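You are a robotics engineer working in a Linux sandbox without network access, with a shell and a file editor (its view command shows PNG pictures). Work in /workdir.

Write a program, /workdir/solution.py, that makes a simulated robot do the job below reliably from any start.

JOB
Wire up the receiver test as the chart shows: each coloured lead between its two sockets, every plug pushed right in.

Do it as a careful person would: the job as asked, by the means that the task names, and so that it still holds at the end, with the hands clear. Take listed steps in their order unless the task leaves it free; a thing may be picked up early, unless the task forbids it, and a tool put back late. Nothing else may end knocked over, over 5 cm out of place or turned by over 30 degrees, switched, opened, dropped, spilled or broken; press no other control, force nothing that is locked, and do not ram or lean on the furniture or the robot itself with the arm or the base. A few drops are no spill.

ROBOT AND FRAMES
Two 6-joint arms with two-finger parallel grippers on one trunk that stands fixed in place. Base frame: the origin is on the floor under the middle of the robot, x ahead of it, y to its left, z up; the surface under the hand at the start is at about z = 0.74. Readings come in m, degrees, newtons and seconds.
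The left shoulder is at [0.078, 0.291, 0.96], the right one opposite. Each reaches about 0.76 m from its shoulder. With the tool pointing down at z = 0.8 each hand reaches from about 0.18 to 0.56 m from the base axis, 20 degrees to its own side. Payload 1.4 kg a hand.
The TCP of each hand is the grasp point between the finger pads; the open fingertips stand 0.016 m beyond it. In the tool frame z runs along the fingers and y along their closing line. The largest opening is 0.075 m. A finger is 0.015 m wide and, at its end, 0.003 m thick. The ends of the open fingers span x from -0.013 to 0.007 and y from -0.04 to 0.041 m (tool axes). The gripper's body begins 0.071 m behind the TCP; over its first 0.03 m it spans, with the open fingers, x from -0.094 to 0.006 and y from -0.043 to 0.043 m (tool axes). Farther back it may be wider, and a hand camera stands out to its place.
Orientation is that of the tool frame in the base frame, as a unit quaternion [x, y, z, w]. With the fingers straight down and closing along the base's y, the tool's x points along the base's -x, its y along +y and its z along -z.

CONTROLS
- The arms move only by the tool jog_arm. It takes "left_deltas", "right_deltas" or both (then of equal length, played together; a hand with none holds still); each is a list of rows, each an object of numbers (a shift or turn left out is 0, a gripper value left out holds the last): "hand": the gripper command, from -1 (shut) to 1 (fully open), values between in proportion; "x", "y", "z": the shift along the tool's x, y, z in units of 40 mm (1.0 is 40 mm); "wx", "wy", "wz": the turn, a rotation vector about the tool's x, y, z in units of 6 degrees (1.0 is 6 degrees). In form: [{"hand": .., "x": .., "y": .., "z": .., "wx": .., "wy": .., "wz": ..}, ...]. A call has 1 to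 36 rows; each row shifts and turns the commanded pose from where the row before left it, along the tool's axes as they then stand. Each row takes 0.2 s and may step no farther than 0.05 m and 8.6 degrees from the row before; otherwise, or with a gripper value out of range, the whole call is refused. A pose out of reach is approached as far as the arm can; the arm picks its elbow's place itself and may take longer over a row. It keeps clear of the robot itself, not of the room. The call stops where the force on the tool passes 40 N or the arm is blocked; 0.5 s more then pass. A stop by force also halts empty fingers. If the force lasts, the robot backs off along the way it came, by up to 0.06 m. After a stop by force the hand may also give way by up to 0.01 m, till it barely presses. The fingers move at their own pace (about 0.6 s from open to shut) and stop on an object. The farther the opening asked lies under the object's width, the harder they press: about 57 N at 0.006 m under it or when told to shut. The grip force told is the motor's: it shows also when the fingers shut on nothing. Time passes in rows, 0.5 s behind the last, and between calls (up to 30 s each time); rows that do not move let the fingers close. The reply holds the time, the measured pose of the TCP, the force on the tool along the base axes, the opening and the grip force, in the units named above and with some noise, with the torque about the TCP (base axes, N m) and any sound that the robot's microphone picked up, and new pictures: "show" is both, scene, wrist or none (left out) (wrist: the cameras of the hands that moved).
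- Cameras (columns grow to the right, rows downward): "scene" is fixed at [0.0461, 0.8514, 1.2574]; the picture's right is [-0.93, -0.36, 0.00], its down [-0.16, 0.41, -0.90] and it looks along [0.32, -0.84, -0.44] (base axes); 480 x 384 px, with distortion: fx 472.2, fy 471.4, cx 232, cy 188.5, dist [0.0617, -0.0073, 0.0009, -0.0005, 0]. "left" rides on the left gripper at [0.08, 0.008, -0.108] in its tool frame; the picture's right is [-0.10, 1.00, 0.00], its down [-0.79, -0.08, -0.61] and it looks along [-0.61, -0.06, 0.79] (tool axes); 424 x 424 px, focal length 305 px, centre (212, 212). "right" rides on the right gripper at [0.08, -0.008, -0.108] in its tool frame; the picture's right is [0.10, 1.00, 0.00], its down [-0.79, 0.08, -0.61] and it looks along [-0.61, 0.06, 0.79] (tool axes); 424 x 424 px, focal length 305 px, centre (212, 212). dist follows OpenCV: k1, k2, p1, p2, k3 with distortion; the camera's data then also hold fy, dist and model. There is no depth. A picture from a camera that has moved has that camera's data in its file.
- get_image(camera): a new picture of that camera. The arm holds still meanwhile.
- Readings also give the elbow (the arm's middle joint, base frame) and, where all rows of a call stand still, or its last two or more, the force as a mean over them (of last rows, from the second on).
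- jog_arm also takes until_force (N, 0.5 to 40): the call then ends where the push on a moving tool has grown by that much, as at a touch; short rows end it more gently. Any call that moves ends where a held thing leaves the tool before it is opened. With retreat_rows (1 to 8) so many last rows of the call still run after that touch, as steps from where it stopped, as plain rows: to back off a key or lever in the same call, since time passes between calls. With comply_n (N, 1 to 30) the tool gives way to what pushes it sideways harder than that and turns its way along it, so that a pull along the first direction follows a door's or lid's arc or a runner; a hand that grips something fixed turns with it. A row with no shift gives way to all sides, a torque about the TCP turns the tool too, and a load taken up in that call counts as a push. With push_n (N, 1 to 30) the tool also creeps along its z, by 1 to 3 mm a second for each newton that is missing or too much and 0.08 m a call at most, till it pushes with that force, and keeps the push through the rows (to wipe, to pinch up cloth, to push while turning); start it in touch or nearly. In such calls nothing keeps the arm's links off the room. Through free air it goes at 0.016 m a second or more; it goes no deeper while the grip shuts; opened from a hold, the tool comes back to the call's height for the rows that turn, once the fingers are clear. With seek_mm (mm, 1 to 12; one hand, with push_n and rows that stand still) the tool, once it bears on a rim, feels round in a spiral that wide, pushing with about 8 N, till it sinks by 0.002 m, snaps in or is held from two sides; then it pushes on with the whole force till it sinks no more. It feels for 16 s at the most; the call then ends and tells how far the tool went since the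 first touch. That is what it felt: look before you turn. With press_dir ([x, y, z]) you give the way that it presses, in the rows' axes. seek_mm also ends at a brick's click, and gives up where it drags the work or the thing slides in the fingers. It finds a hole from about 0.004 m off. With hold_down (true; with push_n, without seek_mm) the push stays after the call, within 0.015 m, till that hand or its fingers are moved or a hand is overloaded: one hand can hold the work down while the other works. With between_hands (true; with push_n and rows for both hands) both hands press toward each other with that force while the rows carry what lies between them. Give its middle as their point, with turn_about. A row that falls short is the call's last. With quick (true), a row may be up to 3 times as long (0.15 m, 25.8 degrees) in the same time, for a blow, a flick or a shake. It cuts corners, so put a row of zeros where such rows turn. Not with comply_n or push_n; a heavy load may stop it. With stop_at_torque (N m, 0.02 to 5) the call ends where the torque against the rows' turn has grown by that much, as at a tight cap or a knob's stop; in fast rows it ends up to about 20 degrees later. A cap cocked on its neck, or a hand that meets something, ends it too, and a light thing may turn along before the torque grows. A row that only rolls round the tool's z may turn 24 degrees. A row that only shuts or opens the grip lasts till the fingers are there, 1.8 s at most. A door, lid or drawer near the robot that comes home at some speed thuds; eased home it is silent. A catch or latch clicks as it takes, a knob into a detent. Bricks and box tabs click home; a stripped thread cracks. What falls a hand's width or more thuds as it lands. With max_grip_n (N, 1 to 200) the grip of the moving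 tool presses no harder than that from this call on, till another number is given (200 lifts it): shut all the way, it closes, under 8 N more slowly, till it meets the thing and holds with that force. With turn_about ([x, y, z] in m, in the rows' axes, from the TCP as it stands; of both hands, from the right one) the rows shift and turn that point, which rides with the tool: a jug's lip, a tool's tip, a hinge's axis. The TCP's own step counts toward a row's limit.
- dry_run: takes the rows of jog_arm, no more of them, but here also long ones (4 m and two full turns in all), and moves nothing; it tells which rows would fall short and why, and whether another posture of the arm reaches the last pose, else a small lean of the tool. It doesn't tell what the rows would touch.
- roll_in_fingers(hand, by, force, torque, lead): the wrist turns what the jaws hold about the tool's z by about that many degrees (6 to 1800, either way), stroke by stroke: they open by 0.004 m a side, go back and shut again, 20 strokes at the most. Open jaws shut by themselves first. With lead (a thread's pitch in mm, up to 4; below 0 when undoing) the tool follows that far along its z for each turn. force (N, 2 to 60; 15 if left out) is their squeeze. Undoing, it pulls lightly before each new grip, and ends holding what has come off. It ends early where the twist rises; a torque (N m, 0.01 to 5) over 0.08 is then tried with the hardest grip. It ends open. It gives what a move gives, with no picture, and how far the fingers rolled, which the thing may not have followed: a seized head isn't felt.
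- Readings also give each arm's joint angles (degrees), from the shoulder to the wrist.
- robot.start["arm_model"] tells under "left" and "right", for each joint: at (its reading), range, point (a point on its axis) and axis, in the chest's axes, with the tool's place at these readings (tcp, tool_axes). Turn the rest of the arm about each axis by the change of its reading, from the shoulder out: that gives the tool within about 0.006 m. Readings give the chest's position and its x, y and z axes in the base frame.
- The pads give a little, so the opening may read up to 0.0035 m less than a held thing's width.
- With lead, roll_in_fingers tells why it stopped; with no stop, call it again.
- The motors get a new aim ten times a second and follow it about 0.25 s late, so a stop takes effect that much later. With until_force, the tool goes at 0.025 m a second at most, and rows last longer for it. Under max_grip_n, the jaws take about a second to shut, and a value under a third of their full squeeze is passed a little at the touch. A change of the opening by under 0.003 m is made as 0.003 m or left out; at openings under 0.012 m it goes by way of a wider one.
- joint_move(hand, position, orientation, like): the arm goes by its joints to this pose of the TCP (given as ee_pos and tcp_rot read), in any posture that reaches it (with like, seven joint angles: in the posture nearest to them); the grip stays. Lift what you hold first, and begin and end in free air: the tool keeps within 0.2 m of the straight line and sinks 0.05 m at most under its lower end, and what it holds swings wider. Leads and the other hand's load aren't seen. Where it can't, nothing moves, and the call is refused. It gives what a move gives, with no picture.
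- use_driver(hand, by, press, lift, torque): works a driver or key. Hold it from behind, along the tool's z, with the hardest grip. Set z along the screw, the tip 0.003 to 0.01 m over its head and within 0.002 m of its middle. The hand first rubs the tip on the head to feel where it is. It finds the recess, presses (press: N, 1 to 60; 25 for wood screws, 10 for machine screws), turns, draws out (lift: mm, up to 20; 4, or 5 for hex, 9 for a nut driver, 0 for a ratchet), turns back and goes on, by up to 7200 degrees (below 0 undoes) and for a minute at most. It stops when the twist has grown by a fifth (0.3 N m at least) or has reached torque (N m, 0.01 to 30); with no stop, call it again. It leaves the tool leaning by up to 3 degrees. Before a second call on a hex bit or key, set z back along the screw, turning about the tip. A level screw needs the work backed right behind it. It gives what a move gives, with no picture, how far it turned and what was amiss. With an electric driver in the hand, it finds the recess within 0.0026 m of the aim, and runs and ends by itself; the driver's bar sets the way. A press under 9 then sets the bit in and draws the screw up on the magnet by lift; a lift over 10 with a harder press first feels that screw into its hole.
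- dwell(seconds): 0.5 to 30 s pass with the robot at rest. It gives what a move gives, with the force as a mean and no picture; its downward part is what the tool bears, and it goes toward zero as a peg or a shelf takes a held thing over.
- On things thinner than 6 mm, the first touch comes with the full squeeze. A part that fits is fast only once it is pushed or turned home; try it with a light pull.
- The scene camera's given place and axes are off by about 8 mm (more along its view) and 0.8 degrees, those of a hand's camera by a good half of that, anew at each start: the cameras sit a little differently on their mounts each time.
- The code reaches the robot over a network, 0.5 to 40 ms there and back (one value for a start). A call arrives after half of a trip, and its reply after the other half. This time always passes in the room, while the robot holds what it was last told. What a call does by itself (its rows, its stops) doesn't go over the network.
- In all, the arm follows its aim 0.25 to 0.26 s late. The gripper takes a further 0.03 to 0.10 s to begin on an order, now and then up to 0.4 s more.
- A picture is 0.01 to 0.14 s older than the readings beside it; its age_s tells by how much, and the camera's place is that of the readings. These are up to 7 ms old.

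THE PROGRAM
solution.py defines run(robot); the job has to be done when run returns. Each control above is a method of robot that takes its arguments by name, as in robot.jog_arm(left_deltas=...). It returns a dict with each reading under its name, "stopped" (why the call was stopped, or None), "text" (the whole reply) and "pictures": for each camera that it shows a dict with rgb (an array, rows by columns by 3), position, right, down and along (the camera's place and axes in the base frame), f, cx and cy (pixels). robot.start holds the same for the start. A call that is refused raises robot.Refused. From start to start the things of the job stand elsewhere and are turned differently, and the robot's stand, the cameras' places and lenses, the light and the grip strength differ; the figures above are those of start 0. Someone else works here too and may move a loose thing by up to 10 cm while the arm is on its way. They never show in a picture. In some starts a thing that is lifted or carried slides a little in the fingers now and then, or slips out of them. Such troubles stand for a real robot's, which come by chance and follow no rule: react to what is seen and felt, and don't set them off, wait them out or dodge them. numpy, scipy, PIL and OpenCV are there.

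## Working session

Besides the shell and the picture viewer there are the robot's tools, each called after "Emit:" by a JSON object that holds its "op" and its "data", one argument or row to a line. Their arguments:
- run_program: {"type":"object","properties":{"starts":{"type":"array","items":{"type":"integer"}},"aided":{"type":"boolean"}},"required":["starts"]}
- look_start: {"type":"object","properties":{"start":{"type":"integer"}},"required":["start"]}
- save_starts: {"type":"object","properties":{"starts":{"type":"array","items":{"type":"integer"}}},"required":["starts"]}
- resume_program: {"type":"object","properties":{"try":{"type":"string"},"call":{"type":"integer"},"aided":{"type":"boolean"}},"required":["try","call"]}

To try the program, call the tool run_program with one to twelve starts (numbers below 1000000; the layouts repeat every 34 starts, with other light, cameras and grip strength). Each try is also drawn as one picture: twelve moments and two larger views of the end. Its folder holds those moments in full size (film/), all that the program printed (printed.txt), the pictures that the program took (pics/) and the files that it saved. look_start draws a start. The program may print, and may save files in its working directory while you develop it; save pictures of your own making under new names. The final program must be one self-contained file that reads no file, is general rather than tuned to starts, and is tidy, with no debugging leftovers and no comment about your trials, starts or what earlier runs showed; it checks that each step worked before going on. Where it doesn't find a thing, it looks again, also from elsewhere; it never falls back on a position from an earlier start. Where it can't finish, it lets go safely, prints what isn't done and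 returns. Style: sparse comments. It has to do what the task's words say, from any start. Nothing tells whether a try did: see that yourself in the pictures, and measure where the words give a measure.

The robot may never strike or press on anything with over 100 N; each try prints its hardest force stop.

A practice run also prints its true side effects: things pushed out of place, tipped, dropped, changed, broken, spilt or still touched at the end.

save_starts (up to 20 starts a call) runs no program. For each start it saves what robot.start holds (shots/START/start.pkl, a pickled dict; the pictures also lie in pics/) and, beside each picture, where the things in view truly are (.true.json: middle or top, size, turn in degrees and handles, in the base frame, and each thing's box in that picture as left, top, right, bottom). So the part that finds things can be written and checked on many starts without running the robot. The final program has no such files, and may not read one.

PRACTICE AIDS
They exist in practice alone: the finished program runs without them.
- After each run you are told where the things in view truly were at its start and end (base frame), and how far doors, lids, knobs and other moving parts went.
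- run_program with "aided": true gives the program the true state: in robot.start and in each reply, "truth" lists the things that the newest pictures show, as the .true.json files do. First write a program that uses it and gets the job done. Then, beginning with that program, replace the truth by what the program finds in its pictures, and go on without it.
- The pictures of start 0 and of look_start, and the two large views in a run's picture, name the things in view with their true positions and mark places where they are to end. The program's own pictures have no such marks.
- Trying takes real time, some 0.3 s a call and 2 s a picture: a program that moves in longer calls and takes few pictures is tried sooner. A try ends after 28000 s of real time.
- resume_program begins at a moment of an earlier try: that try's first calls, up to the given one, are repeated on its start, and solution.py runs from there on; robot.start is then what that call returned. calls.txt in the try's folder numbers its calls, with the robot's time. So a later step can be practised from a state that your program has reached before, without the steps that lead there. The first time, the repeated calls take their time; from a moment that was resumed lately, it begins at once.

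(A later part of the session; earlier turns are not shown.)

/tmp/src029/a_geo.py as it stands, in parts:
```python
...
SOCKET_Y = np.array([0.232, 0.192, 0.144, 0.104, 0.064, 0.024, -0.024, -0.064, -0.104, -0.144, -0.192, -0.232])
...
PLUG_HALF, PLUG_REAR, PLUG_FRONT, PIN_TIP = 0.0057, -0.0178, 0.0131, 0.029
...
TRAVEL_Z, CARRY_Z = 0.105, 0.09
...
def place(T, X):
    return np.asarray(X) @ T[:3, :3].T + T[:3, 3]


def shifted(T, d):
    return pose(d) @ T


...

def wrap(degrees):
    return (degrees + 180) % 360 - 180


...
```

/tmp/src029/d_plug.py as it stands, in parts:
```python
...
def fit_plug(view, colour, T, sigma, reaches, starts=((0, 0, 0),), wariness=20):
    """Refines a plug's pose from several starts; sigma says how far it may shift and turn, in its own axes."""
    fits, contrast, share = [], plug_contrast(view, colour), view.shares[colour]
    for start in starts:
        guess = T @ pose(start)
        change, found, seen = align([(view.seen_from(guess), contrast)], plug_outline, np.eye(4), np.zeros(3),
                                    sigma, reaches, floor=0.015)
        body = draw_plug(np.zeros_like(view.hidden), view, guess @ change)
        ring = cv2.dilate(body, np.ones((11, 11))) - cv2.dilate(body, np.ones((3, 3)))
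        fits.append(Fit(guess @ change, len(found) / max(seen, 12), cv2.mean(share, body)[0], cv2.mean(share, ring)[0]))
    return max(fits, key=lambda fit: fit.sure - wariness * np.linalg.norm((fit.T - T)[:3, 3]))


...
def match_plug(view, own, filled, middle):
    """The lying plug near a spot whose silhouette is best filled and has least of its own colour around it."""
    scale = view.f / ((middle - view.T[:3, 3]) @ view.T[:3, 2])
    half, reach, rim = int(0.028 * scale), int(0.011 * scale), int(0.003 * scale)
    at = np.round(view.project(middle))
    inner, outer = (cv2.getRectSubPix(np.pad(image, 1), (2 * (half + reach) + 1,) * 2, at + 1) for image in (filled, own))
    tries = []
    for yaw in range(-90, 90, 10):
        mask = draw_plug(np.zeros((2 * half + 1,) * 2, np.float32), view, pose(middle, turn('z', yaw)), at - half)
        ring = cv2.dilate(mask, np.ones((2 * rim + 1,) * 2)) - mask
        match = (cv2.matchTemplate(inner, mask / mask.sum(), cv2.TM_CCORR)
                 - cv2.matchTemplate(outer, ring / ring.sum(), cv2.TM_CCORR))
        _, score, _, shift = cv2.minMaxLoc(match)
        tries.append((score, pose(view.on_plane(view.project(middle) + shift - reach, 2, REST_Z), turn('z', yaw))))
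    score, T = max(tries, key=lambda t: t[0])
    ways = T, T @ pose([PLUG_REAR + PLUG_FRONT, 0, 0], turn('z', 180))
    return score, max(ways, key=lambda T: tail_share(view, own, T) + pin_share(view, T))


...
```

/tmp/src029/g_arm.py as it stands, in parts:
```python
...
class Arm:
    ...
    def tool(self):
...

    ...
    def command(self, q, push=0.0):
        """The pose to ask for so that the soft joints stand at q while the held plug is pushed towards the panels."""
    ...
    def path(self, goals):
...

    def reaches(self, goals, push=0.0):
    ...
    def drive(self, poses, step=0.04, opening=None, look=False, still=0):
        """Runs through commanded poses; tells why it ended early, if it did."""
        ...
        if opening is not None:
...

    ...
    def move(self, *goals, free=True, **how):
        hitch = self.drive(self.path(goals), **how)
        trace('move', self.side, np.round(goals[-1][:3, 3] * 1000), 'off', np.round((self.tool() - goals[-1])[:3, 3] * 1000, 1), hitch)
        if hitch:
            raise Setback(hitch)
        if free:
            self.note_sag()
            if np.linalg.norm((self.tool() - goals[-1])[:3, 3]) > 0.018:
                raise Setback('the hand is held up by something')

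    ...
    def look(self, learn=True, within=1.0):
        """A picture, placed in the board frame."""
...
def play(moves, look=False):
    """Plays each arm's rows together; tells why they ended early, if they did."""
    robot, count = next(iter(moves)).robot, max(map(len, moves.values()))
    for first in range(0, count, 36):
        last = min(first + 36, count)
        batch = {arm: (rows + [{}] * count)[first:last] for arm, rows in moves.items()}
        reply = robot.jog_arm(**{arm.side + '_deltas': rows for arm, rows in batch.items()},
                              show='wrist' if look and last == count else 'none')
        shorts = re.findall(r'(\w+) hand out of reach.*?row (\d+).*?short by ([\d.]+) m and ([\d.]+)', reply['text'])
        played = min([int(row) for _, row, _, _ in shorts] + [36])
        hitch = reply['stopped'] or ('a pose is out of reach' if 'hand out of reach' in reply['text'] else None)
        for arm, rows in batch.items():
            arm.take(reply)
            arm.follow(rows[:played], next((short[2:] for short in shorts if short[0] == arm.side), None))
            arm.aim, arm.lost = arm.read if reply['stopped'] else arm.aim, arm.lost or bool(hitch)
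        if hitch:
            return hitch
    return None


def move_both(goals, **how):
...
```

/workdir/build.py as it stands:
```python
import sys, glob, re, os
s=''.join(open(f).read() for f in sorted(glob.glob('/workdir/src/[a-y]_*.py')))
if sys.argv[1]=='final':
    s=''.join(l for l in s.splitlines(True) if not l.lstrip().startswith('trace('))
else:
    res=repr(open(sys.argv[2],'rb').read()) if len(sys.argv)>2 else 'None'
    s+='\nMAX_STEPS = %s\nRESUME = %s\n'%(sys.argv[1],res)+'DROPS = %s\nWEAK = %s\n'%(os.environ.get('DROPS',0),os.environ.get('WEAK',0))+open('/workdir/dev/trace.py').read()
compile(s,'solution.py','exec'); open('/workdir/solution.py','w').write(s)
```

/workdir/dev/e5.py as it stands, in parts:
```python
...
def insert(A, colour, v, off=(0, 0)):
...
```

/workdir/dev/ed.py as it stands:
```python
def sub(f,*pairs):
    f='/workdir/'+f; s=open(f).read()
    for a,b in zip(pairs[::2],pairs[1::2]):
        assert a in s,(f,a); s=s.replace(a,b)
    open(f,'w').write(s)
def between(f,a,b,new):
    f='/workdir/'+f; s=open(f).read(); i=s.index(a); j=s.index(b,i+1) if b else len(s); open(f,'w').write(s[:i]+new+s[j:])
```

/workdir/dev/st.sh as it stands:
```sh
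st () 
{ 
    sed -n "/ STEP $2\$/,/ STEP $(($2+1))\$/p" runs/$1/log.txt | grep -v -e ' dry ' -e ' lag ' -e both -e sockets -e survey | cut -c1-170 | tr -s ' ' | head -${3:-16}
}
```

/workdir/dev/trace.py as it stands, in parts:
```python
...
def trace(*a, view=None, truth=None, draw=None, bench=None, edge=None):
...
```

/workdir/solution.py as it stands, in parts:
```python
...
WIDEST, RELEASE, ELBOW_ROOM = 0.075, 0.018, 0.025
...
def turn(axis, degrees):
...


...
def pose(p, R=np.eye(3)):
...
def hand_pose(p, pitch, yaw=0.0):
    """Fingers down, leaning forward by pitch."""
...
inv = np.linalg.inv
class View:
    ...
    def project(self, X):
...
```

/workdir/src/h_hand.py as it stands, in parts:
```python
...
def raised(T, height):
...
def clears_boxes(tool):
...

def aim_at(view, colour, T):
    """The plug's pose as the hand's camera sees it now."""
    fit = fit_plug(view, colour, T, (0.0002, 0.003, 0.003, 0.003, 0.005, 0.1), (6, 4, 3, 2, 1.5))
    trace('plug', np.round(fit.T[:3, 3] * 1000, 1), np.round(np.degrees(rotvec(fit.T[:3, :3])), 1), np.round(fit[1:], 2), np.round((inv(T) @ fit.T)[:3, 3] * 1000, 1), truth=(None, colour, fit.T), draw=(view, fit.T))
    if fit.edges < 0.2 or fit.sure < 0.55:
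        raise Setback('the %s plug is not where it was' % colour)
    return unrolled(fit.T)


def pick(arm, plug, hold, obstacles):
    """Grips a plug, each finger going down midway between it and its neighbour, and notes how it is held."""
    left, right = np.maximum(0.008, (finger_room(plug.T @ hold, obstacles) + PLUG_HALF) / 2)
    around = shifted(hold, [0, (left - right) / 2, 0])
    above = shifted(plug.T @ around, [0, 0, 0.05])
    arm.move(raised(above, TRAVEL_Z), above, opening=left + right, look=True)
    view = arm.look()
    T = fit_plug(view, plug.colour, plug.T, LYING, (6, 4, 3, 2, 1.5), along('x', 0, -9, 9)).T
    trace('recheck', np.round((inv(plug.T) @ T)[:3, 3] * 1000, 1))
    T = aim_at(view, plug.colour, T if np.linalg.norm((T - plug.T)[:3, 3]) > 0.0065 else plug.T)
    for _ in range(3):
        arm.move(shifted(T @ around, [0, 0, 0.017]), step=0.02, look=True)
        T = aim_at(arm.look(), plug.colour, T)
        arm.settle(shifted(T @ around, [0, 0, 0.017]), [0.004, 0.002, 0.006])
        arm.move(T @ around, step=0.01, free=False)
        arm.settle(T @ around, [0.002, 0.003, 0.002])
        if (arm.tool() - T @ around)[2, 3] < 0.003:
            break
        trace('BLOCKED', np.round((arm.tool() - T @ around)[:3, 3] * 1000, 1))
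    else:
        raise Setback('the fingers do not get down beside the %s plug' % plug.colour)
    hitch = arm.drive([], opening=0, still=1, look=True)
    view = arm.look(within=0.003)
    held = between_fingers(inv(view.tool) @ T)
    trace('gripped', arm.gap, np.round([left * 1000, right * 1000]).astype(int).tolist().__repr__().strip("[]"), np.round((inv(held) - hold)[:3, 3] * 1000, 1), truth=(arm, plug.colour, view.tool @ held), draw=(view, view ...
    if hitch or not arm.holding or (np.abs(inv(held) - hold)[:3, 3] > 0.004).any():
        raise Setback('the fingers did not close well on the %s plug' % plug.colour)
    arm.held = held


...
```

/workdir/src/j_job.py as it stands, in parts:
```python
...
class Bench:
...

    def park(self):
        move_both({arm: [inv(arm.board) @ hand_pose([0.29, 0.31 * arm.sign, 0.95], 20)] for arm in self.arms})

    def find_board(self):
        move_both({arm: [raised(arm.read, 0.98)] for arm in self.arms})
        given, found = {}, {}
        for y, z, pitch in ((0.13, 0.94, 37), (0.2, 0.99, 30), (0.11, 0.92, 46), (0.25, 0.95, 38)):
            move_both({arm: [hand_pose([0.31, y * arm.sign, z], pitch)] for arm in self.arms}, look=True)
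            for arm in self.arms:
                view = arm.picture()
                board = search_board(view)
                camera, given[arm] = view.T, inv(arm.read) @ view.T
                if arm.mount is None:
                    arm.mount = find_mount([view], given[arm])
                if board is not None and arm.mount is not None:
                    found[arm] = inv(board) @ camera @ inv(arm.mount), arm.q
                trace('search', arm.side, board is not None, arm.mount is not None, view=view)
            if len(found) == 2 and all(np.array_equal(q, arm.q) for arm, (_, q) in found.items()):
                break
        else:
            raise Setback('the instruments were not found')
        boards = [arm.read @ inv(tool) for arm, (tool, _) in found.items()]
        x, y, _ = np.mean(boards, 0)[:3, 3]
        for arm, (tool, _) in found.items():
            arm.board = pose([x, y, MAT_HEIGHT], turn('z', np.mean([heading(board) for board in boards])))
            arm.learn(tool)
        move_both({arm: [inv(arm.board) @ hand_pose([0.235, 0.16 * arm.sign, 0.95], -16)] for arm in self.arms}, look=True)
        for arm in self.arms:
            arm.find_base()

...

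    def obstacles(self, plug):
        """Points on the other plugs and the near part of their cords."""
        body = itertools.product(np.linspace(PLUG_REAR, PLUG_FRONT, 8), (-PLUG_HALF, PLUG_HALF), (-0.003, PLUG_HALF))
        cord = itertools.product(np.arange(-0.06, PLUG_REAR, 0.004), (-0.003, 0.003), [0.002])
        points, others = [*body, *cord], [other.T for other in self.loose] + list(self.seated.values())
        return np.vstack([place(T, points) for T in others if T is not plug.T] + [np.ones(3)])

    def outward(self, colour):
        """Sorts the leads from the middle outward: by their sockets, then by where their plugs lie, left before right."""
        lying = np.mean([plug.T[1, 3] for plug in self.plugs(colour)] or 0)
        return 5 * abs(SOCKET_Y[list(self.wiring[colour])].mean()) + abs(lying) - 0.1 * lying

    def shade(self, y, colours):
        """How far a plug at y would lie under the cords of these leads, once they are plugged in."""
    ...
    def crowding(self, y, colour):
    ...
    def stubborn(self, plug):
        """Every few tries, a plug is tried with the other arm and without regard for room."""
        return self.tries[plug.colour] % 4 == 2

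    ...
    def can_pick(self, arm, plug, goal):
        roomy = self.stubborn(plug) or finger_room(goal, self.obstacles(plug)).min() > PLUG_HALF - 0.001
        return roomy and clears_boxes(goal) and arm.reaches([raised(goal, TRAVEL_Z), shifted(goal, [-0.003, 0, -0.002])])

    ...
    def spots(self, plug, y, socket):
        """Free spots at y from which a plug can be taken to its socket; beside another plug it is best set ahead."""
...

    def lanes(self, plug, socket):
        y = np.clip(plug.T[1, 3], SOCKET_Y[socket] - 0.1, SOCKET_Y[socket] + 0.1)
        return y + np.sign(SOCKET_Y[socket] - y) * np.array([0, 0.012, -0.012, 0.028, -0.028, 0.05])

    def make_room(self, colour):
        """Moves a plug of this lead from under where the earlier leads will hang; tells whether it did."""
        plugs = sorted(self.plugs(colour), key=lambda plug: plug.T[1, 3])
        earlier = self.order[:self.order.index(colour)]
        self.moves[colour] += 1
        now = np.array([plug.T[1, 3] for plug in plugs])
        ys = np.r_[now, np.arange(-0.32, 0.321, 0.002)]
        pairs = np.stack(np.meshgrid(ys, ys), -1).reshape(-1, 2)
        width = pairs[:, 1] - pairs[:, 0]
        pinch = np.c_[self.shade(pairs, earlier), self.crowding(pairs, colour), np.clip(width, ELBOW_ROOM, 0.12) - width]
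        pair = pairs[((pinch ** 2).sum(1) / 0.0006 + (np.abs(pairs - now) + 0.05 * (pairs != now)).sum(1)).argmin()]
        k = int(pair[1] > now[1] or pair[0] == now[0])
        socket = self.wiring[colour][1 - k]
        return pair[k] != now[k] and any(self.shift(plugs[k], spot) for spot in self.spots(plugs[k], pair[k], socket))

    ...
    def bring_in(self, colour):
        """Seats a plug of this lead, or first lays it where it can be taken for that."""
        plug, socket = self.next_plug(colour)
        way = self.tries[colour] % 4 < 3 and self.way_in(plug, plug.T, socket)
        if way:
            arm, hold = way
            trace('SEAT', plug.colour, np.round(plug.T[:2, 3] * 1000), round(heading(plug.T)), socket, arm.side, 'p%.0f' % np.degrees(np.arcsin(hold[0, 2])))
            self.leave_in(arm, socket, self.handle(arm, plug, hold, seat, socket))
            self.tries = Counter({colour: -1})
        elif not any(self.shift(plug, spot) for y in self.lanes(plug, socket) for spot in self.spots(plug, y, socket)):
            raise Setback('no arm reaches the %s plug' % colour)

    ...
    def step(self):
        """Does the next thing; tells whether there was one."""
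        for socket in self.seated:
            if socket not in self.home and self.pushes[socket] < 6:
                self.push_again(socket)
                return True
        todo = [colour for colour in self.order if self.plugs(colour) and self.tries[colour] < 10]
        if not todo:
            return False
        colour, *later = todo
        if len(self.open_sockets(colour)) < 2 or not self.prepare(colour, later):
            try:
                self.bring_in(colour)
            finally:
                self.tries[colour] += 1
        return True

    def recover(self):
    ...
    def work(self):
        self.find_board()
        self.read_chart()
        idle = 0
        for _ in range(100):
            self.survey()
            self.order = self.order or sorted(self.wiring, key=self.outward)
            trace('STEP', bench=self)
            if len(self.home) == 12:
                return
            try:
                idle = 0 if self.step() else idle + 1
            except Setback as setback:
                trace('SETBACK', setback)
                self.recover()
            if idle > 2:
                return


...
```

```bash
cd /workdir && python3 - <<'E'
import sys; sys.path.insert(0,'dev')
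from ed import *
sub('src/h_hand.py',
"def aim_at(view, colour, T):","def aim_at(view, colour, T, least):",
"fit.sure < 0.55:","fit.sure < least:",
"> 0.0065 else plug.T)","> 0.0065 else plug.T, 0.55)",
"T = aim_at(arm.look(), plug.colour, T)","T = aim_at(arm.look(), plug.colour, T, 0.3)")
between('src/j_job.py','    def obstacles(self','    def outward(','''    def obstacles(self, plug):
        """Points on the other plugs and the near part of their cords."""
        points = [*itertools.product(np.linspace(PLUG_REAR, PLUG_FRONT, 8), (-PLUG_HALF, PLUG_HALF), (-0.003, PLUG_HALF)),
                  *itertools.product(np.arange(-0.03, PLUG_REAR, 0.004), (-0.003, 0.003), [0.002]),
                  *itertools.product(np.arange(-0.06, -0.03, 0.004), [0], [0.002])]
        others = [other.T for other in self.loose] + list(self.seated.values())
        return np.vstack([place(T, points) for T in others if T is not plug.T] + [np.ones(3)])

''')
between('src/j_job.py','    def lanes(self','    def make_room(','''    def other_spots(self, plug, socket):
        """Where to lay a plug that cannot go in from where it is: in line with it, else nearer its socket."""
        now = plug.T[1, 3]
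        near = np.clip(now, SOCKET_Y[socket] - 0.1, SOCKET_Y[socket] + 0.1)
        steps = np.sign(SOCKET_Y[socket] - now) * np.array([0, 0.012, -0.012, 0.028, -0.028, 0.05])
        for y in dict.fromkeys(np.clip(np.r_[now + steps[:3], near + steps], -0.305, 0.305)):
            yield from (spot for spot in self.spots(plug, y, socket) if distance(spot, plug.T) > 0.008)

''')
sub('src/j_job.py',
"return roomy and clears_boxes(goal) and arm.reaches([raised(goal, TRAVEL_Z), shifted(goal, [-0.003, 0, -0.002])])",
"""way_down = [shifted(goal, [-0.003, 0, z]) for z in (0.085, 0.05, 0.034, 0.017, -0.002)]
        return roomy and clears_boxes(goal) and arm.reaches(way_down)""",
"self.tries[plug.colour] % 4 == 2","self.tries[plug.colour] % 4 == 3",
"        way = self.tries[colour] % 4 < 3 and self.way_in","        self.tries[colour] += 1\n        way = self.tries[colour] % 4 and self.way_in",
"self.tries = Counter({colour: -1})","self.tries.clear()",
"for y in self.lanes(plug, socket) for spot in self.spots(plug, y, socket)):","for spot in self.other_spots(plug, socket)):",
"""            try:
                self.bring_in(colour)
            finally:
                self.tries[colour] += 1
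""","""            self.bring_in(colour)
""",
"self.tries[colour] < 10]","self.tries[colour] < 12]",
"    except Setback as setback:\n        print('Stopped","    except (Setback, robot.Refused) as setback:\n        print('Stopped")
sub('src/a_geo.py',"""def wrap(degrees):
    return (degrees + 180) % 360 - 180
""","""def distance(a, b):
    return np.linalg.norm(a[:3, 3] - b[:3, 3])
""")
sub('src/h_hand.py',"np.linalg.norm((T - plug.T)[:3, 3])","distance(T, plug.T)")
sub('src/g_arm.py',"np.linalg.norm((self.tool() - goals[-1])[:3, 3]) > 0.018","distance(self.tool(), goals[-1]) > 0.018")
sub('src/d_plug.py',"np.linalg.norm((fit.T - T)[:3, 3])","distance(fit.T, T)")
E
grep -n "wrap(" src/*.py dev/trace.py; python3 -m pyflakes --version; python3 build.py final; awk 'length>120' solution.py | wc -l; awk 'length>120 {print length": "$0}' solution.py
```

```text
12
123:             if smallest < a and b < min(largest, 2 * a) and abs(cv2.contourArea(contour) / (np.pi * a * b / 4) - 1) < 0.06:
127:     uv = view.project(place(T, [[[x, y, 0] for y in np.linspace(-0.004, 0.004, 9)] for x in np.arange(-0.044, -0.023, 0.004)]))
127:     uv = view.project(place(T, [[[x, y, 0] for x in np.linspace(0.018, 0.026, 5)] for y in (-0.004, -0.001, 0, 0.001, 0.004)]))
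122:     inner, outer = (cv2.getRectSubPix(np.pad(image, 1), (2 * (half + reach) + 1,) * 2, at + 1) for image in (filled, own))
123:     ends = np.array([(a, b) for a, b in itertools.permutations(spots, 2) if a[0] - b[0] > max(90, 2.5 * abs(a[1] - b[1]))])
125:         """Updates the board's place and the joints' offsets from the tool's true pose; the rest is kept as a local error."""
122:             self.drive([self.command(np.where(np.abs(dq) * np.linalg.norm(A, axis=0) > 0.0002, self.q + dq + lead, aim))])
123:         move_both({arm: [inv(arm.board) @ hand_pose([0.235, 0.16 * arm.sign, 0.95], -16)] for arm in self.arms}, look=True)
122:         points = [*itertools.product(np.linspace(PLUG_REAR, PLUG_FRONT, 8), (-PLUG_HALF, PLUG_HALF), (-0.003, PLUG_HALF)),
122:         """Sorts the leads from the middle outward: by their sockets, then by where their plugs lie, left before right."""
124:             rests = [shifted(spot, [0, 0, 0.0004 * tilt]) @ pose([0, 0, 0], turn('y', -tilt)) @ hold for tilt in (0, 8, 16)]
121:         pinch = np.c_[self.shade(pairs, earlier), self.crowding(pairs, colour), np.clip(width, ELBOW_ROOM, 0.12) - width]
python3.13: No module named pyflakes
```

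```bash
cd /workdir && python3 - <<'E'
import sys; sys.path.insert(0,'dev')
from ed import *
sub('src/c_panel.py',
"""            if smallest < a and b < min(largest, 2 * a) and abs(cv2.contourArea(contour) / (np.pi * a * b / 4) - 1) < 0.06:
""","""            oval = np.pi * a * b / 4
            if smallest < a and b < min(largest, 2 * a) and abs(cv2.contourArea(contour) - oval) < 0.06 * oval:
""")
sub('src/d_plug.py',
"""    uv = view.project(place(T, [[[x, y, 0] for y in np.linspace(-0.004, 0.004, 9)] for x in np.arange(-0.044, -0.023, 0.004)]))
""","""    \"\"\"How much of a cord shows behind the plug.\"\"\"
    behind = [[[x, y, 0] for y in np.linspace(-0.004, 0.004, 9)] for x in np.arange(-0.044, -0.023, 0.004)]
    uv = view.project(place(T, behind))
""",
"""    uv = view.project(place(T, [[[x, y, 0] for x in np.linspace(0.018, 0.026, 5)] for y in (-0.004, -0.001, 0, 0.001, 0.004)]))
""","""    ahead = [[[x, y, 0] for x in np.linspace(0.018, 0.026, 5)] for y in (-0.004, -0.001, 0, 0.001, 0.004)]
    uv = view.project(place(T, ahead))
""",
"""    at = np.round(view.project(middle))
    inner, outer = (cv2.getRectSubPix(np.pad(image, 1), (2 * (half + reach) + 1,) * 2, at + 1) for image in (filled, own))
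""","""    at, side = np.round(view.project(middle)), 2 * (half + reach) + 1
    inner, outer = (cv2.getRectSubPix(np.pad(image, 1), (side, side), at + 1) for image in (filled, own))
""")
sub('src/e_chart.py',
"""    ends = np.array([(a, b) for a, b in itertools.permutations(spots, 2) if a[0] - b[0] > max(90, 2.5 * abs(a[1] - b[1]))])
""","""    ends = np.array([(a, b) for a, b in itertools.permutations(spots, 2)
                     if a[0] - b[0] > max(90, 2.5 * abs(a[1] - b[1]))])
""")
sub('src/g_arm.py',
"Updates the board's place and the joints' offsets from the tool's true pose; the rest is kept as a local error.",
"Updates the board's place and the joints' offsets from the tool's true pose; the rest is a local error.",
"""            self.drive([self.command(np.where(np.abs(dq) * np.linalg.norm(A, axis=0) > 0.0002, self.q + dq + lead, aim))])
""","""            matters = np.abs(dq) * np.linalg.norm(A, axis=0) > 0.0002
            self.drive([self.command(np.where(matters, self.q + dq + lead, aim))])
""")
sub('src/j_job.py',
"""        move_both({arm: [inv(arm.board) @ hand_pose([0.235, 0.16 * arm.sign, 0.95], -16)] for arm in self.arms}, look=True)
""","""        self.stand_at(0.235, 0.16, 0.95, -16, look=True)
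""",
"""    def park(self):
        move_both({arm: [inv(arm.board) @ hand_pose([0.29, 0.31 * arm.sign, 0.95], 20)] for arm in self.arms})
""","""    def stand_at(self, x, y, z, pitch, **how):
        \"\"\"Takes the left hand to a place in the base frame, and the right one opposite.\"\"\"
        move_both({arm: [inv(arm.board) @ hand_pose([x, y * arm.sign, z], pitch)] for arm in self.arms}, **how)

    def park(self):
        self.stand_at(0.29, 0.31, 0.95, 20)
""",
"""            move_both({arm: [hand_pose([0.31, y * arm.sign, z], pitch)] for arm in self.arms}, look=True)
""","""            self.stand_at(0.31, y, z, pitch, look=True)
""",
"""        points = [*itertools.product(np.linspace(PLUG_REAR, PLUG_FRONT, 8), (-PLUG_HALF, PLUG_HALF), (-0.003, PLUG_HALF)),
                  *itertools.product(np.arange(-0.03, PLUG_REAR, 0.004), (-0.003, 0.003), [0.002]),
                  *itertools.product(np.arange(-0.06, -0.03, 0.004), [0], [0.002])]
        others = [other.T for other in self.loose] + list(self.seated.values())
""","""        body = itertools.product(np.linspace(PLUG_REAR, PLUG_FRONT, 8), (-PLUG_HALF, PLUG_HALF), (-0.003, PLUG_HALF))
        sleeve = itertools.product(np.arange(-0.03, PLUG_REAR, 0.004), (-0.003, 0.003), [0.002])
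        cord = itertools.product(np.arange(-0.06, -0.03, 0.004), [0], [0.002])
        points, others = [*body, *sleeve, *cord], [other.T for other in self.loose] + list(self.seated.values())
""",
"Sorts the leads from the middle outward: by their sockets, then by where their plugs lie, left before right.",
"Sorts the leads from the middle outward: by their sockets, then by where their plugs lie.",
"""            rests = [shifted(spot, [0, 0, 0.0004 * tilt]) @ pose([0, 0, 0], turn('y', -tilt)) @ hold for tilt in (0, 8, 16)]
""","""            rests = [spot @ pose([0, 0, 0.0004 * tilt], turn('y', -tilt)) @ hold for tilt in (0, 8, 16)]
""",
"""        pinch = np.c_[self.shade(pairs, earlier), self.crowding(pairs, colour), np.clip(width, ELBOW_ROOM, 0.12) - width]
        pair = pairs[((pinch ** 2).sum(1) / 0.0006 + (np.abs(pairs - now) + 0.05 * (pairs != now)).sum(1)).argmin()]
""","""        strain = np.clip(width, ELBOW_ROOM, 0.12) - width
        pinch = np.c_[self.shade(pairs, earlier), self.crowding(pairs, colour), strain]
        effort = np.abs(pairs - now) + 0.05 * (pairs != now)
        pair = pairs[((pinch ** 2).sum(1) / 0.0006 + effort.sum(1)).argmin()]
""")
E
cat > dev/lint.py <<'E'
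import ast,re,collections
s=open('/workdir/solution.py').read(); t=ast.parse(s)
loads=collections.Counter(n.id for n in ast.walk(t) if isinstance(n,ast.Name) and isinstance(n.ctx,ast.Load))
attrs=collections.Counter(n.attr for n in ast.walk(t) if isinstance(n,ast.Attribute) and isinstance(n.ctx,ast.Load))
for n in ast.walk(t):
    if isinstance(n,(ast.FunctionDef,ast.ClassDef)) and not loads[n.name]+attrs[n.name] and n.name not in('run','__init__'): print('unused def',n.name)
    if isinstance(n,ast.Attribute) and isinstance(n.ctx,ast.Store) and not attrs[n.attr]: print('unused attr',n.attr)
    if isinstance(n,ast.FunctionDef):
        st={m.id for m in ast.walk(n) if isinstance(m,ast.Name) and isinstance(m.ctx,ast.Store)}|{a.arg for a in n.args.args}|{m.name for m in ast.walk(n) if isinstance(m,ast.ExceptHandler) and m.name}
        ld={m.id for m in ast.walk(n) if isinstance(m,ast.Name) and isinstance(m.ctx,ast.Load)}
        if st-ld-{'_','self'}: print('unused local',n.name,st-ld-{'_','self'})
for n in t.body:
    if isinstance(n,ast.Assign):
        for m in ast.walk(n):
            if isinstance(m,ast.Name) and isinstance(m.ctx,ast.Store) and not loads[m.id]: print('unused global',m.id)
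    if isinstance(n,(ast.Import,ast.ImportFrom)):
        for a in n.names:
            if not loads[a.asname or a.name]: print('unused import',a.name)
for i,l in enumerate(s.split('\n'),1):
    if len(l)>120: print('long',i)
print(len(s.split('\n')),'lines')
E
python3 build.py final; python3 dev/lint.py
```

```text
unused local work {'setback'}
1255 lines
```

```bash
cd /workdir && python3 - <<'E'
import sys; sys.path.insert(0,'dev')
from ed import *
sub('src/j_job.py',"                trace('SETBACK', setback)\n","                trace('SETBACK', setback)\n                print('Planning anew: %s.' % setback)\n")
E
python3 build.py 60
```

```text
(no output)
```

Emit:
{"op": "run_program", "data": {
  "starts": [181,174,154,170],
  "aided": true
}}

```text
start 181: the program ran to its end; ended at 495 s after 349 calls; force stops 0; side effects: none; picture: runs/031_start181/film.png
truly, at the start (base frame, m): red test lead middle [0.235, 0.236, 0.753]; red banana plug middle [0.322, 0.266, 0.756], turned -89.0 degrees; red banana plug middle [0.323, 0.208, 0.756], turned -89.0 degrees; black test lead middle [0.239, 0.016, 0.753]; black banana plug middle [0.326, 0.046, 0.756], turned -89.0 degrees; black banana plug middle [0.327, -0.012, 0.756], turned -89.0 degrees; yellow test lead middle [0.237, 0.126, 0.753]; yellow banana plug middle [0.324, 0.156, 0.756], turned -89.0 degrees; yellow banana plug middle [0.325, 0.098, 0.756], turned -89.0 degrees; green test lead middle [0.243, -0.204, 0.753]; green banana plug middle [0.33, -0.174, 0.756], turned -89.0 degrees; green banana plug middle [0.331, -0.232, 0.756], turned -89.0 degrees; blue test lead middle [0.241, -0.094, 0.753]; blue banana plug middle [0.328, -0.064, 0.756], turned -89.0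 degrees; blue banana plug middle [0.329, -0.122, 0.756], turned -89.0 degrees; white test lead middle [0.244, -0.314, 0.753]
truly, at the end (base frame, m): red test lead middle [0.301, 0.134, 0.8]; red banana plug middle [0.377, 0.068, 0.802], turned -90.0 degrees; red banana plug middle [0.375, 0.195, 0.802], turned -89.0 degrees; black test lead middle [0.291, 0.122, 0.787]; black banana plug middle [0.376, 0.155, 0.802], turned -89.0 degrees; black banana plug middle [0.377, 0.107, 0.802], turned -89.0 degrees; yellow test lead middle [0.304, -0.021, 0.789]; yellow banana plug middle [0.379, -0.061, 0.802], turned -89.0 degrees; yellow banana plug middle [0.378, 0.027, 0.802], turned -89.0 degrees; green test lead middle [0.304, -0.055, 0.792]; green banana plug middle [0.38, -0.101, 0.802], turned -89.0 degrees; green banana plug middle [0.379, -0.013, 0.802], turned -89.0 degrees; blue test lead middle [0.3, -0.206, 0.79]; blue banana plug middle [0.381, -0.141, 0.802], turned -89.0 degrees; blue banana plug middle [0.383, -0.268, 0.802], turned -89.0 degrees; white test lead middle [0.302, -0.2, 0.794]
12 of 12 plugs are pushed home.

start 174: the program ran to its end; ended at 505 s after 345 calls; force stops 0; side effects: none; picture: runs/031_start174/film.png
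truly, at the start (base frame, m): red test lead middle [0.236, 0.353, 0.753]; red banana plug middle [0.323, 0.383, 0.756], turned -89.0 degrees; red banana plug middle [0.324, 0.325, 0.756], turned -89.0 degrees; black test lead middle [0.239, 0.133, 0.753]; black banana plug middle [0.326, 0.163, 0.756], turned -89.0 degrees; black banana plug middle [0.327, 0.105, 0.756], turned -89.0 degrees; yellow test lead middle [0.238, 0.243, 0.753]; yellow banana plug middle [0.325, 0.273, 0.756], turned -89.0 degrees; yellow banana plug middle [0.325, 0.215, 0.756], turned -89.0 degrees; green test lead middle [0.242, -0.087, 0.753]; green banana plug middle [0.329, -0.057, 0.756], turned -89.0 degrees; green banana plug middle [0.33, -0.115, 0.756], turned -89.0 degrees; blue test lead middle [0.24, 0.023, 0.753]; blue banana plug middle [0.328, 0.053, 0.756], turned -89.0 degrees; blue banana plug middle [0.328, -0.005, 0.756], turned -89.0 degrees; white test lead middle [0.243, -0.197, 0.753]
truly, at the end (base frame, m): red test lead middle [0.304, 0.249, 0.793]; red banana plug middle [0.378, 0.184, 0.802], turned -90.0 degrees; red banana plug middle [0.376, 0.312, 0.802], turned -89.0 degrees; black test lead middle [0.292, 0.233, 0.792]; black banana plug middle [0.377, 0.272, 0.802], turned -89.0 degrees; black banana plug middle [0.377, 0.224, 0.802], turned -89.0 degrees; yellow test lead middle [0.305, 0.096, 0.789]; yellow banana plug middle [0.38, 0.056, 0.802], turned -90.0 degrees; yellow banana plug middle [0.378, 0.144, 0.802], turned -89.0 degrees; green test lead middle [0.304, 0.062, 0.793]; green banana plug middle [0.38, 0.016, 0.802], turned -90.0 degrees; green banana plug middle [0.379, 0.104, 0.802], turned -89.0 degrees; blue test lead middle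 [0.299, -0.089, 0.791]; blue banana plug middle [0.381, -0.024, 0.802], turned -89.0 degrees; blue banana plug middle [0.382, -0.152, 0.802], turned -90.0 degrees; white test lead middle [0.301, -0.084, 0.794]
12 of 12 plugs are pushed home.

start 154: the program ran to its end; ended at 469 s after 301 calls; force stops 0; side effects: none; picture: runs/031_start154/film.png
truly, at the start (base frame, m): red test lead middle [0.271, 0.362, 0.753]; red banana plug middle [0.36, 0.386, 0.756], turned -93.0 degrees; red banana plug middle [0.356, 0.328, 0.756], turned -93.0 degrees; black test lead middle [0.258, 0.142, 0.753]; black banana plug middle [0.347, 0.166, 0.756], turned -93.0 degrees; black banana plug middle [0.344, 0.108, 0.756], turned -93.0 degrees; yellow test lead middle [0.265, 0.252, 0.753]; yellow banana plug middle [0.353, 0.276, 0.756], turned -93.0 degrees; yellow banana plug middle [0.35, 0.218, 0.756], turned -93.0 degrees; green test lead middle [0.246, -0.078, 0.753]; green banana plug middle [0.335, -0.054, 0.756], turned -93.0 degrees; green banana plug middle [0.332, -0.112, 0.756], turned -93.0 degrees; blue test lead middle [0.252, 0.032, 0.753]; blue banana plug middle [0.341, 0.056, 0.756], turned -93.0 degrees; blue banana plug middle [0.338, -0.002, 0.756], turned -93.0 degrees; white test lead middle [0.24, -0.187, 0.753]
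truly, at the end (base frame, m): red test lead middle [0.331, 0.25, 0.799]; red banana plug middle [0.401, 0.183, 0.802], turned -94.0 degrees; red banana plug middle [0.408, 0.311, 0.802], turned -93.0 degrees; black test lead middle [0.32, 0.251, 0.785]; black banana plug middle [0.406, 0.271, 0.802], turned -93.0 degrees; black banana plug middle [0.403, 0.223, 0.802], turned -93.0 degrees; yellow test lead middle [0.322, 0.1, 0.789]; yellow banana plug middle [0.394, 0.055, 0.802], turned -94.0 degrees; yellow banana plug middle [0.399, 0.143, 0.802], turned -93.0 degrees; green test lead middle [0.319, 0.066, 0.792]; green banana plug middle [0.392, 0.016, 0.802], turned -94.0 degrees; green banana plug middle [0.396, 0.103, 0.802], turned -93.0 degrees; blue test lead middle [0.304, -0.083, 0.79]; blue banana plug middle [0.389, -0.025, 0.802], turned -93.0 degrees; blue banana plug middle [0.382, -0.152, 0.802], turned -94.0 degrees; white test lead middle [0.305, -0.079, 0.794]
12 of 12 plugs are pushed home.

start 170: the program ran to its end; ended at 514 s after 332 calls; force stops 0; side effects: none; picture: runs/031_start170/film.png
truly, at the start (base frame, m): red test lead middle [0.244, 0.302, 0.753]; red banana plug middle [0.332, 0.331, 0.756], turned -90.0 degrees; red banana plug middle [0.331, 0.273, 0.756], turned -90.0 degrees; black test lead middle [0.243, 0.082, 0.753]; black banana plug middle [0.33, 0.111, 0.756], turned -90.0 degrees; black banana plug middle [0.33, 0.053, 0.756], turned -90.0 degrees; yellow test lead middle [0.243, 0.192, 0.753]; yellow banana plug middle [0.331, 0.221, 0.756], turned -90.0 degrees; yellow banana plug middle [0.331, 0.163, 0.756], turned -90.0 degrees; green test lead middle [0.241, -0.138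, 0.753]; green banana plug middle [0.329, -0.109, 0.756], turned -90.0 degrees; green banana plug middle [0.329, -0.167, 0.756], turned -90.0 degrees; blue test lead middle [0.242, -0.028, 0.753]; blue banana plug middle [0.33, 0.001, 0.756], turned -90.0 degrees; blue banana plug middle [0.329, -0.057, 0.756], turned -90.0 degrees; white test lead middle [0.241, -0.248, 0.753]
truly, at the end (base frame, m): red test lead middle [0.31, 0.194, 0.799]; red banana plug middle [0.383, 0.13, 0.802], turned -91.0 degrees; red banana plug middle [0.383, 0.258, 0.802], turned -90.0 degrees; black test lead middle [0.298, 0.194, 0.786]; black banana plug middle [0.383, 0.218, 0.802], turned -90.0 degrees; black banana plug middle [0.383, 0.17, 0.802], turned -90.0 degrees; yellow test lead middle [0.308, 0.044, 0.789]; yellow banana plug middle [0.382, 0.002, 0.802], turned -91.0 degrees; yellow banana plug middle [0.382, 0.09, 0.802], turned -90.0 degrees; green test lead middle [0.306, 0.009, 0.792]; green banana plug middle [0.382, -0.038, 0.802], turned -91.0 degrees; green banana plug middle [0.382, 0.05, 0.802], turned -90.0 degrees; blue test lead middle [0.299, -0.141, 0.789]; blue banana plug middle [0.381, -0.078, 0.802], turned -90.0 degrees; blue banana plug middle [0.38, -0.205, 0.802], turned -91.0 degrees; white test lead middle [0.3, -0.136, 0.794]
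12 of 12 plugs are pushed home.
```

```bash
cd /workdir && dev/sm.sh '031_*' | cut -c1-200
```

```text
== 031_start154
 base164.5 base164.4 c+ c+ s12
1@6 SHIFT black -63 84 0 -40 112 0 L p38 g(1,-1) s11 s12
2@24 SHIFT black -61 31 -20 -62 88 0 L p38 g(0,0) s12
3@40 SHIFT blue -63 -84 0 -40 -112 0 R p38 g(-1,-1) s11 s12
4@56 SHIFT blue -61 -30 19 -50 -88 0 L p38 g(0,0) s11 s12
5@73 SEAT yellow -63 135 0 4 L p38 g(-2,0) t-2 t0 t5 P snap s11
6@89 SEAT yellow -58 187 42 6 L p38 g(-1,-1) t2 P snap s10
7@103 SHIFT green -64 -137 -1 -40 -137 0 R p38 g(-1,-2) s10
8@118 SEAT green -40 -139 -5 7 R p38 g(-1,0) t-1 t6 P snap s9
9@134 SEAT green -57 -187 -42 5 R p38 g(2,0) t5 P snap s8
10@148 SEAT black -45 112 -7 1 L p38 g(-2,-1) t4 P snap s7
11@162 SEAT black -56 93 -32 2 L p38 g(0,0) t2 t-4 t3 P snap s6
12@178 SHIFT white -64 -246 0 -39 -256 0 R p30 g(0,-2) s6
13@194 SEAT blue -41 -113 8 11 R p38 g(1,-1) t-2 t5 P snap s5
14@209 SEAT blue -46 -95 40 8 R p38 g(1,0) t-2 t0 t0 t0 t5 P t11 P t12 P t13 i3.8 s4
15@229 AGAIN 8 R g(0,-2) t12 P snap s4
16@242 SEAT red -65 246 0 0 L p38 g(-2,0) t3 P snap s3
17@256 SEAT red -63 302 20 3 L p38 g(-2,0) t3 P snap s2
18@270 SEAT white -42 -258 -9 10 R p38 g(-1,0) t6 P snap s1
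19@284 SEAT white -60 -299 -35 9 R p38 nofix#149 nofix#150 g(-1,-2) t8 P snap s0 s0 s0
20@300
301 469.1 END real 790 s
== 031_start170
 base165.1 base164.4 c+ c+ s12
1@6 SHIFT black -63 84 0 -40 112 0 L p38 g(-1,-1) s11 s12
2@24 SHIFT black -61 30 -19 -50 88 0 L p38 g(0,0) s11 s12
3@42 SHIFT blue -63 -84 0 -40 -112 0 L p38 g(-1,2) s? s12
4@61 SHIFT blue -60 -30 24 -50 -86 0 L p38 g(-1,-1) s11 s12
5@77 SHIFT yellow -62 135 1 -40 135 0 L p38 g(-1,0) s11 s11 s12
6@95 SEAT yellow -41 135 4 4 L p38 g(-2,0) t-1 t5 P snap s10 s11
7@111 SEAT yellow -56 187 41 6 L p38 g(-1,-2) t4 P snap s9 s10
8@126 SHIFT green -63 -136 0 -40 -136 0 L p38 g(0,1) s9 s10
9@142 SEAT green -42 -134 -3 7 R p38 g(0,-1) t-2 t-1 t5 P snap s9
10@158 SEAT green -57 -187 -40 5 R p38 g(-2,0) t3 P snap s7 s8
11@174 SEAT black -42 114 -7 1 L p38 g(-2,-1) t5 P snap s7
12@188 SEAT black -47 96 -26 2 L p38 g(-1,-1) t6 P snap s6
13@202 SHIFT white -64 -246 0 -39 -256 0 R p30 g(0,-1) s6
14@218 SEAT blue -41 -110 8 11 R p38 g(-1,-1) t5 P snap s5
15@232 SEAT blue -45 -95 40 8 R p38 g(-1,0) t-1 t5 P snap s4
16@247 SHIFT red -64 246 0 -50 246 0 L p38 g(-1,-1) s4
17@263 SEAT red -50 245 4 0 L p38 g(-2,-1) t-2 t1 t4 P snap s3
18@279 SEAT red -61 303 22 3 L p38 nofix#148 g(-1,0) t4 P snap s2
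19@296 SEAT white -42 -256 -9 10 R p38 g(0,0) t1 t-4 t4 P snap s1
20@312 SEAT white -60 -299 -35 9 R p38 nofix#163 nofix#164 g(-1,-1) t2 t-4 t2 t5 P snap s0 s0 s0
21@331
332 514.1 END real 863 s
== 031_start174
 base165.4 base164.7 c- c+ c- c+ s12
1@7 SHIFT black -63 84 0 -40 112 0 L p30 g(-1,-1) s12
2@23 SHIFT black -61 30 -20 -39 88 0 L p38 g(-1,-2) s12
3@38 SHIFT blue -63 -84 0 -40 -112 0 L p38 g(-1,0) s12
4@54 SHIFT blue -60 -30 24 -50 -86 0 L p38 g(0,0) s11 s12
5@72 SHIFT yellow -62 135 0 -40 135 0 L p30 g(0,0) s11 s12
6@89 SEAT yellow -40 135 9 4 L p38 g(-1,0) t5 P snap s11
7@103 SEAT yellow -56 187 41 6 L p38 g(-2,-1) t8 P snap s10
8@117 SHIFT green -63 -136 0 -40 -136 0 L p38 g(-2,0) s9 s10
9@134 SEAT green -40 -133 -5 7 L p38 g(0,2) t8 P snap s9
10@148 SEAT green -57 -187 -41 5 R p38 g(0,-1) t-2 t5 P snap s8
11@163 SEAT black -40 113 -7 1 L p38 g(-1,-1) t7 P snap s7
12@177 SEAT black -36 93 -24 2 L p38 g(-1,-2) t-2 t5 P snap s6
13@192 SHIFT white -64 -246 0 -50 -256 0 L p38 g(0,0) <right hand out of reach, app> s4 s5 s6
14@211 SEAT blue -40 -108 8 11 L p38 g(0,1) t-2 t6 P snap s5
15@228 SEAT blue -46 -93 42 8 R p38 g(-2,0) t4 P snap s4
16@242 SHIFT red -65 246 0 -39 246 0 L p30 g(-2,-1) s4
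17@260 SEAT red -38 245 8 0 L p38 g(0,2) t8 P snap s3
18@276 SHIFT red -61 303 22 -39 303 0 L p38 nofix#137 g(4,1) s3
19@293 SEAT red -40 302 12 3 L p38 nofix#143 g(-2,0) t-2 t-1 t4 P snap s2
20@310 SEAT white -51 -252 -2 10 L p34 g(0,0) t-2 t5 P snap s1
21@328 SEAT white -60 -298 -35 9 R p38 nofix#159 nofix#160 g(1,0) t8 P snap s0 s0 s0
22@344
345 504.5 END real 831 s
== 031_start181
 base164.8 base164.7 c- c+ c- c+ s12
1@7 SHIFT black -63 84 0 -40 112 0 L p30 g(0,-1) s11 s12
2@23 SHIFT black -60 30 -20 -39 88 0 L p38 g(0,1) s12
3@39 SHIFT blue -63 -84 1 -40 -112 0 R p30 g(0,0) s12
4@55 SHIFT blue -60 -30 22 -39 -88 0 R p38 g(2,1) s12
5@73 SHIFT yellow -62 136 2 -40 136 0 L p30 g(0,-1) s12
6@89 SEAT yellow -43 138 10 4 L p34 g(0,0) t-1 t5 P snap s11
7@104 SEAT yellow -57 187 41 6 L p38 g(-1,-1) t5 P snap s10
8@118 SHIFT green -63 -136 1 -40 -136 0 R p30 g(0,0) s10
9@135 SEAT green -42 -139 -6 7 R p38 g(-1,-1) t-2 t5 P snap s? s9
10@152 SEAT green -57 -187 -41 5 R p38 g(0,-1) t8 P snap s8
11@166 SEAT black -41 113 -7 1 L p34 g(-1,0) t8 P snap s7
12@180 SEAT black -39 98 -21 2 L p38 g(0,0) t-2 t-1 t0 t5 P snap s6
13@197 SHIFT white -64 -246 0 -50 -256 0 R p38 g(0,-1) s6
14@217 SEAT blue -41 -112 6 11 R p38 g(0,0) t9 P snap s5
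15@231 SEAT blue -39 -101 36 8 R p38 g(-2,0) t-2 t5 P snap s4
16@246 SHIFT red -64 246 0 -39 246 0 L p30 g(-1,0) s4
17@265 SEAT red -39 250 10 0 L p38 g(0,0) t6 P snap s3
18@280 SHIFT red -61 303 23 -39 303 0 L p38 nofix#134 g(-1,0) s3
19@295 SEAT red -39 304 14 3 L p38 nofix#140 g(0,0) HELD[0.0, 3.0]2.7 0.6 0.2/89 t3 P snap s2
20@311 SEAT white -51 -256 -7 10 R p34 g(1,0) t5 P snap s? s1
21@329 SEAT white -59 -299 -35 9 R p38 nofix#155 nofix#156 g(-2,0) t4 P snap s0 s0 s0
22@348
349 494.9 END real 828 s
```

```bash
cd /workdir && grep -h -B3 -A6 'TEXT right hand out' runs/031_start174/log.txt | cut -c1-220; grep -c 'TEXT.*out of reach' runs/0{26,29,30,31}_*/log.txt | grep -v ':0'; . dev/st.sh; st 031_start154 14 40 | tail -32
```

```text
 204  294.8 move left [ -50. -256.   21.] off [-0.2 -0.1 -1.3] None
 207  297.9 move left [ -50. -256.  105.] off [-0.9  2.9 -9.3] None
 207  297.9    lag left [ 0.05 -2.01  2.15 -1.88  0.03  0.02] [-0.32 -0.25  0.6  -1.07  0.11 -0.21]
 208  299.9 TEXT right hand out of reach, approached as far as the arm can: row 7 (row 7: the arm would meet the other arm; short by 0.025 m and 2.0 degrees)
 208  299.9 both a pose is out of reach
 208  299.9 look left True [ 1.4 -2.4  4.6] [-0.4  0.3  0.2] #101
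 208  299.9 look right True [-0.4 -0.1  0.6] [-0.   0.2  0. ] #102
 208  299.9 sockets 3:0.02/0.0 4:1.37/-0.7 5:1.71/-0.1 6:1.28/-0.7 7:1.56/-0.1 8:0.09/0.2 9:0.17/5.8 10:0.42/-0.8
 208  299.9 survey False blu -52,-85,-8 blu -40,-108,7 whi -50,-252,-2 whi -64,-304,-1
 209  302.7 both None
runs/030_start174/log.txt:1
runs/030_start181/log.txt:2
runs/031_start174/log.txt:1
 213 318.0 plug [-45.7 -95.1 6.2] [ 0. -0. 39.4] [0.8 0.92 0.09] [ 0. 0.1 -0.2] | true-est [1.4 1. 0.8] 90
 214 319.1 move right [ -59. -106. 20.] off [ 1.1 -1.3 0.4] None
 215 320.1 look right True [ 0.5 -0.2 0.1] [0.1 0.1 0.1] #108
 215 320.1 gripped 0.0109 14, 14 [0.7 0. 0.4] | true-est [1.5 1.2 1.8] 90
 216 322.8 move right [ -63. -104. 66.] off [ 0.9 -0.6 -0.6] None
 216 322.8 look right True [-0.2 0.6 -0.2] [ 0.1 -0.2 -0.1] #109
 216 322.8 held [ 0. -0. 0.8] [0.39 0.88 0.09] | true-est [ 1.6 -0.1 1.1] 92
 217 325.2 look right True [-3.9 2.6 -0.8] [-0. 0.2 0.7] #110
 217 325.2 tip [-2. 2.4 2.3] drift [-0.1 -3.4] [-0.3 0.2 0.9] | true-est [ 2.2 -0.2 1.6] 92
 218 327.8 look right True [-3.8 2.6 -0.6] [0. 0.4 0.6] #111
 218 327.8 tip [-0.5 -0.3 2.1] drift [ 1.9 -1.8] [-0.6 0. 0.9] | true-est [0.9 0.5 1.9] 93
 219 330.4 look right True [-3.7 2.1 -0.7] [0. 0.3 0.7] #112
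 219 330.4 tip [-0.2 -1.9 -0.1] drift [ 1.8 -0.9] [-0.5 -0. 0.6] | true-est [-0.4 -0.2 2.1] 93
 220 333.0 look right True [-4. 2.3 -0.3] [0.1 0.5 0.7] #113
 220 333.0 tip [-0. 0. 0.] drift [ 0.9 -0.8] [-0.7 0.2 0.9] | true-est [0.4 0.1 1.9] 93
 221 335.6 look right True [-3.5 2.3 -0.8] [0.1 0.2 0.7] #114
 221 335.6 tip [ 4.9 0.1 -2.1] drift [ 0.9 -0.7] [ 0. -0.4 0.3] | true-est [0.4 0.1 2.3] 93
 221 335.6 push 20.5 1.0 0.125 28.0
 222 340.4 look right True [ 1.1 -0.6 0.4] [-0.1 0.1 -0.2] #115
 222 340.4 tip [11.1 0.1 -1.9] drift [ 0.9 -0.7] [-0.3 0.7 0.3] | true-est [0.1 0.4 1.5] 92
 222 340.4 push 22 1.4 0.134 30.0
 223 345.5 look right True [-0.2 0. 0.2] [ 0.1 0. -0. ] #116
 223 345.5 tip [11.5 0.1 -1.8] drift [ 0.9 -0.7] [-0.5 0.4 0.2] | true-est [0.7 0.4 1.6] 92
 223 345.5 push 22 2.0 0.134 30.0
 224 350.5 look right True [-0.3 0. 0.2] [-0.1 0.1 0. ] #117
 224 350.5 tip [13.1 0.1 -1.4] drift [ 0.9 -0.7] [-0.5 0. -0. ] | true-est [1. 0.4 1.4] 92
 227 353.6 move right [ -35. -104. 114.] off [-1.5 -1.6 -2.9] None
 227 353.6 look right True [ 0.3 -0.5 -0.5] [-0.2 -0.2 -0.1] #118
 227 353.6 inspect 8 [3.8 1.59]
 228 355.2 look left True [-0.7 0.3 -0.3] [-0. -0.1 -0. ] #119
 228 355.2 look right True [0.7 0.7 0.4] [-0.1 -0.6 -0.4] #120
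 229 358.1 STEP 15
```

```bash
cd /workdir && python3 - <<'E'
import sys; sys.path.insert(0,'dev')
from ed import *
sub('src/g_arm.py',"(rows + [{}] * count)[first:last]","([{}] * (count - len(rows)) + rows)[first:last]",
"Plays each arm's rows together; tells why they ended early, if they did.","Plays each arm's rows so that they end together; tells why they ended early, if they did.")
E
cp -r src /tmp/src032; DROPS=0.15 WEAK=0.05 python3 build.py 70
```

```text
(no output)
```

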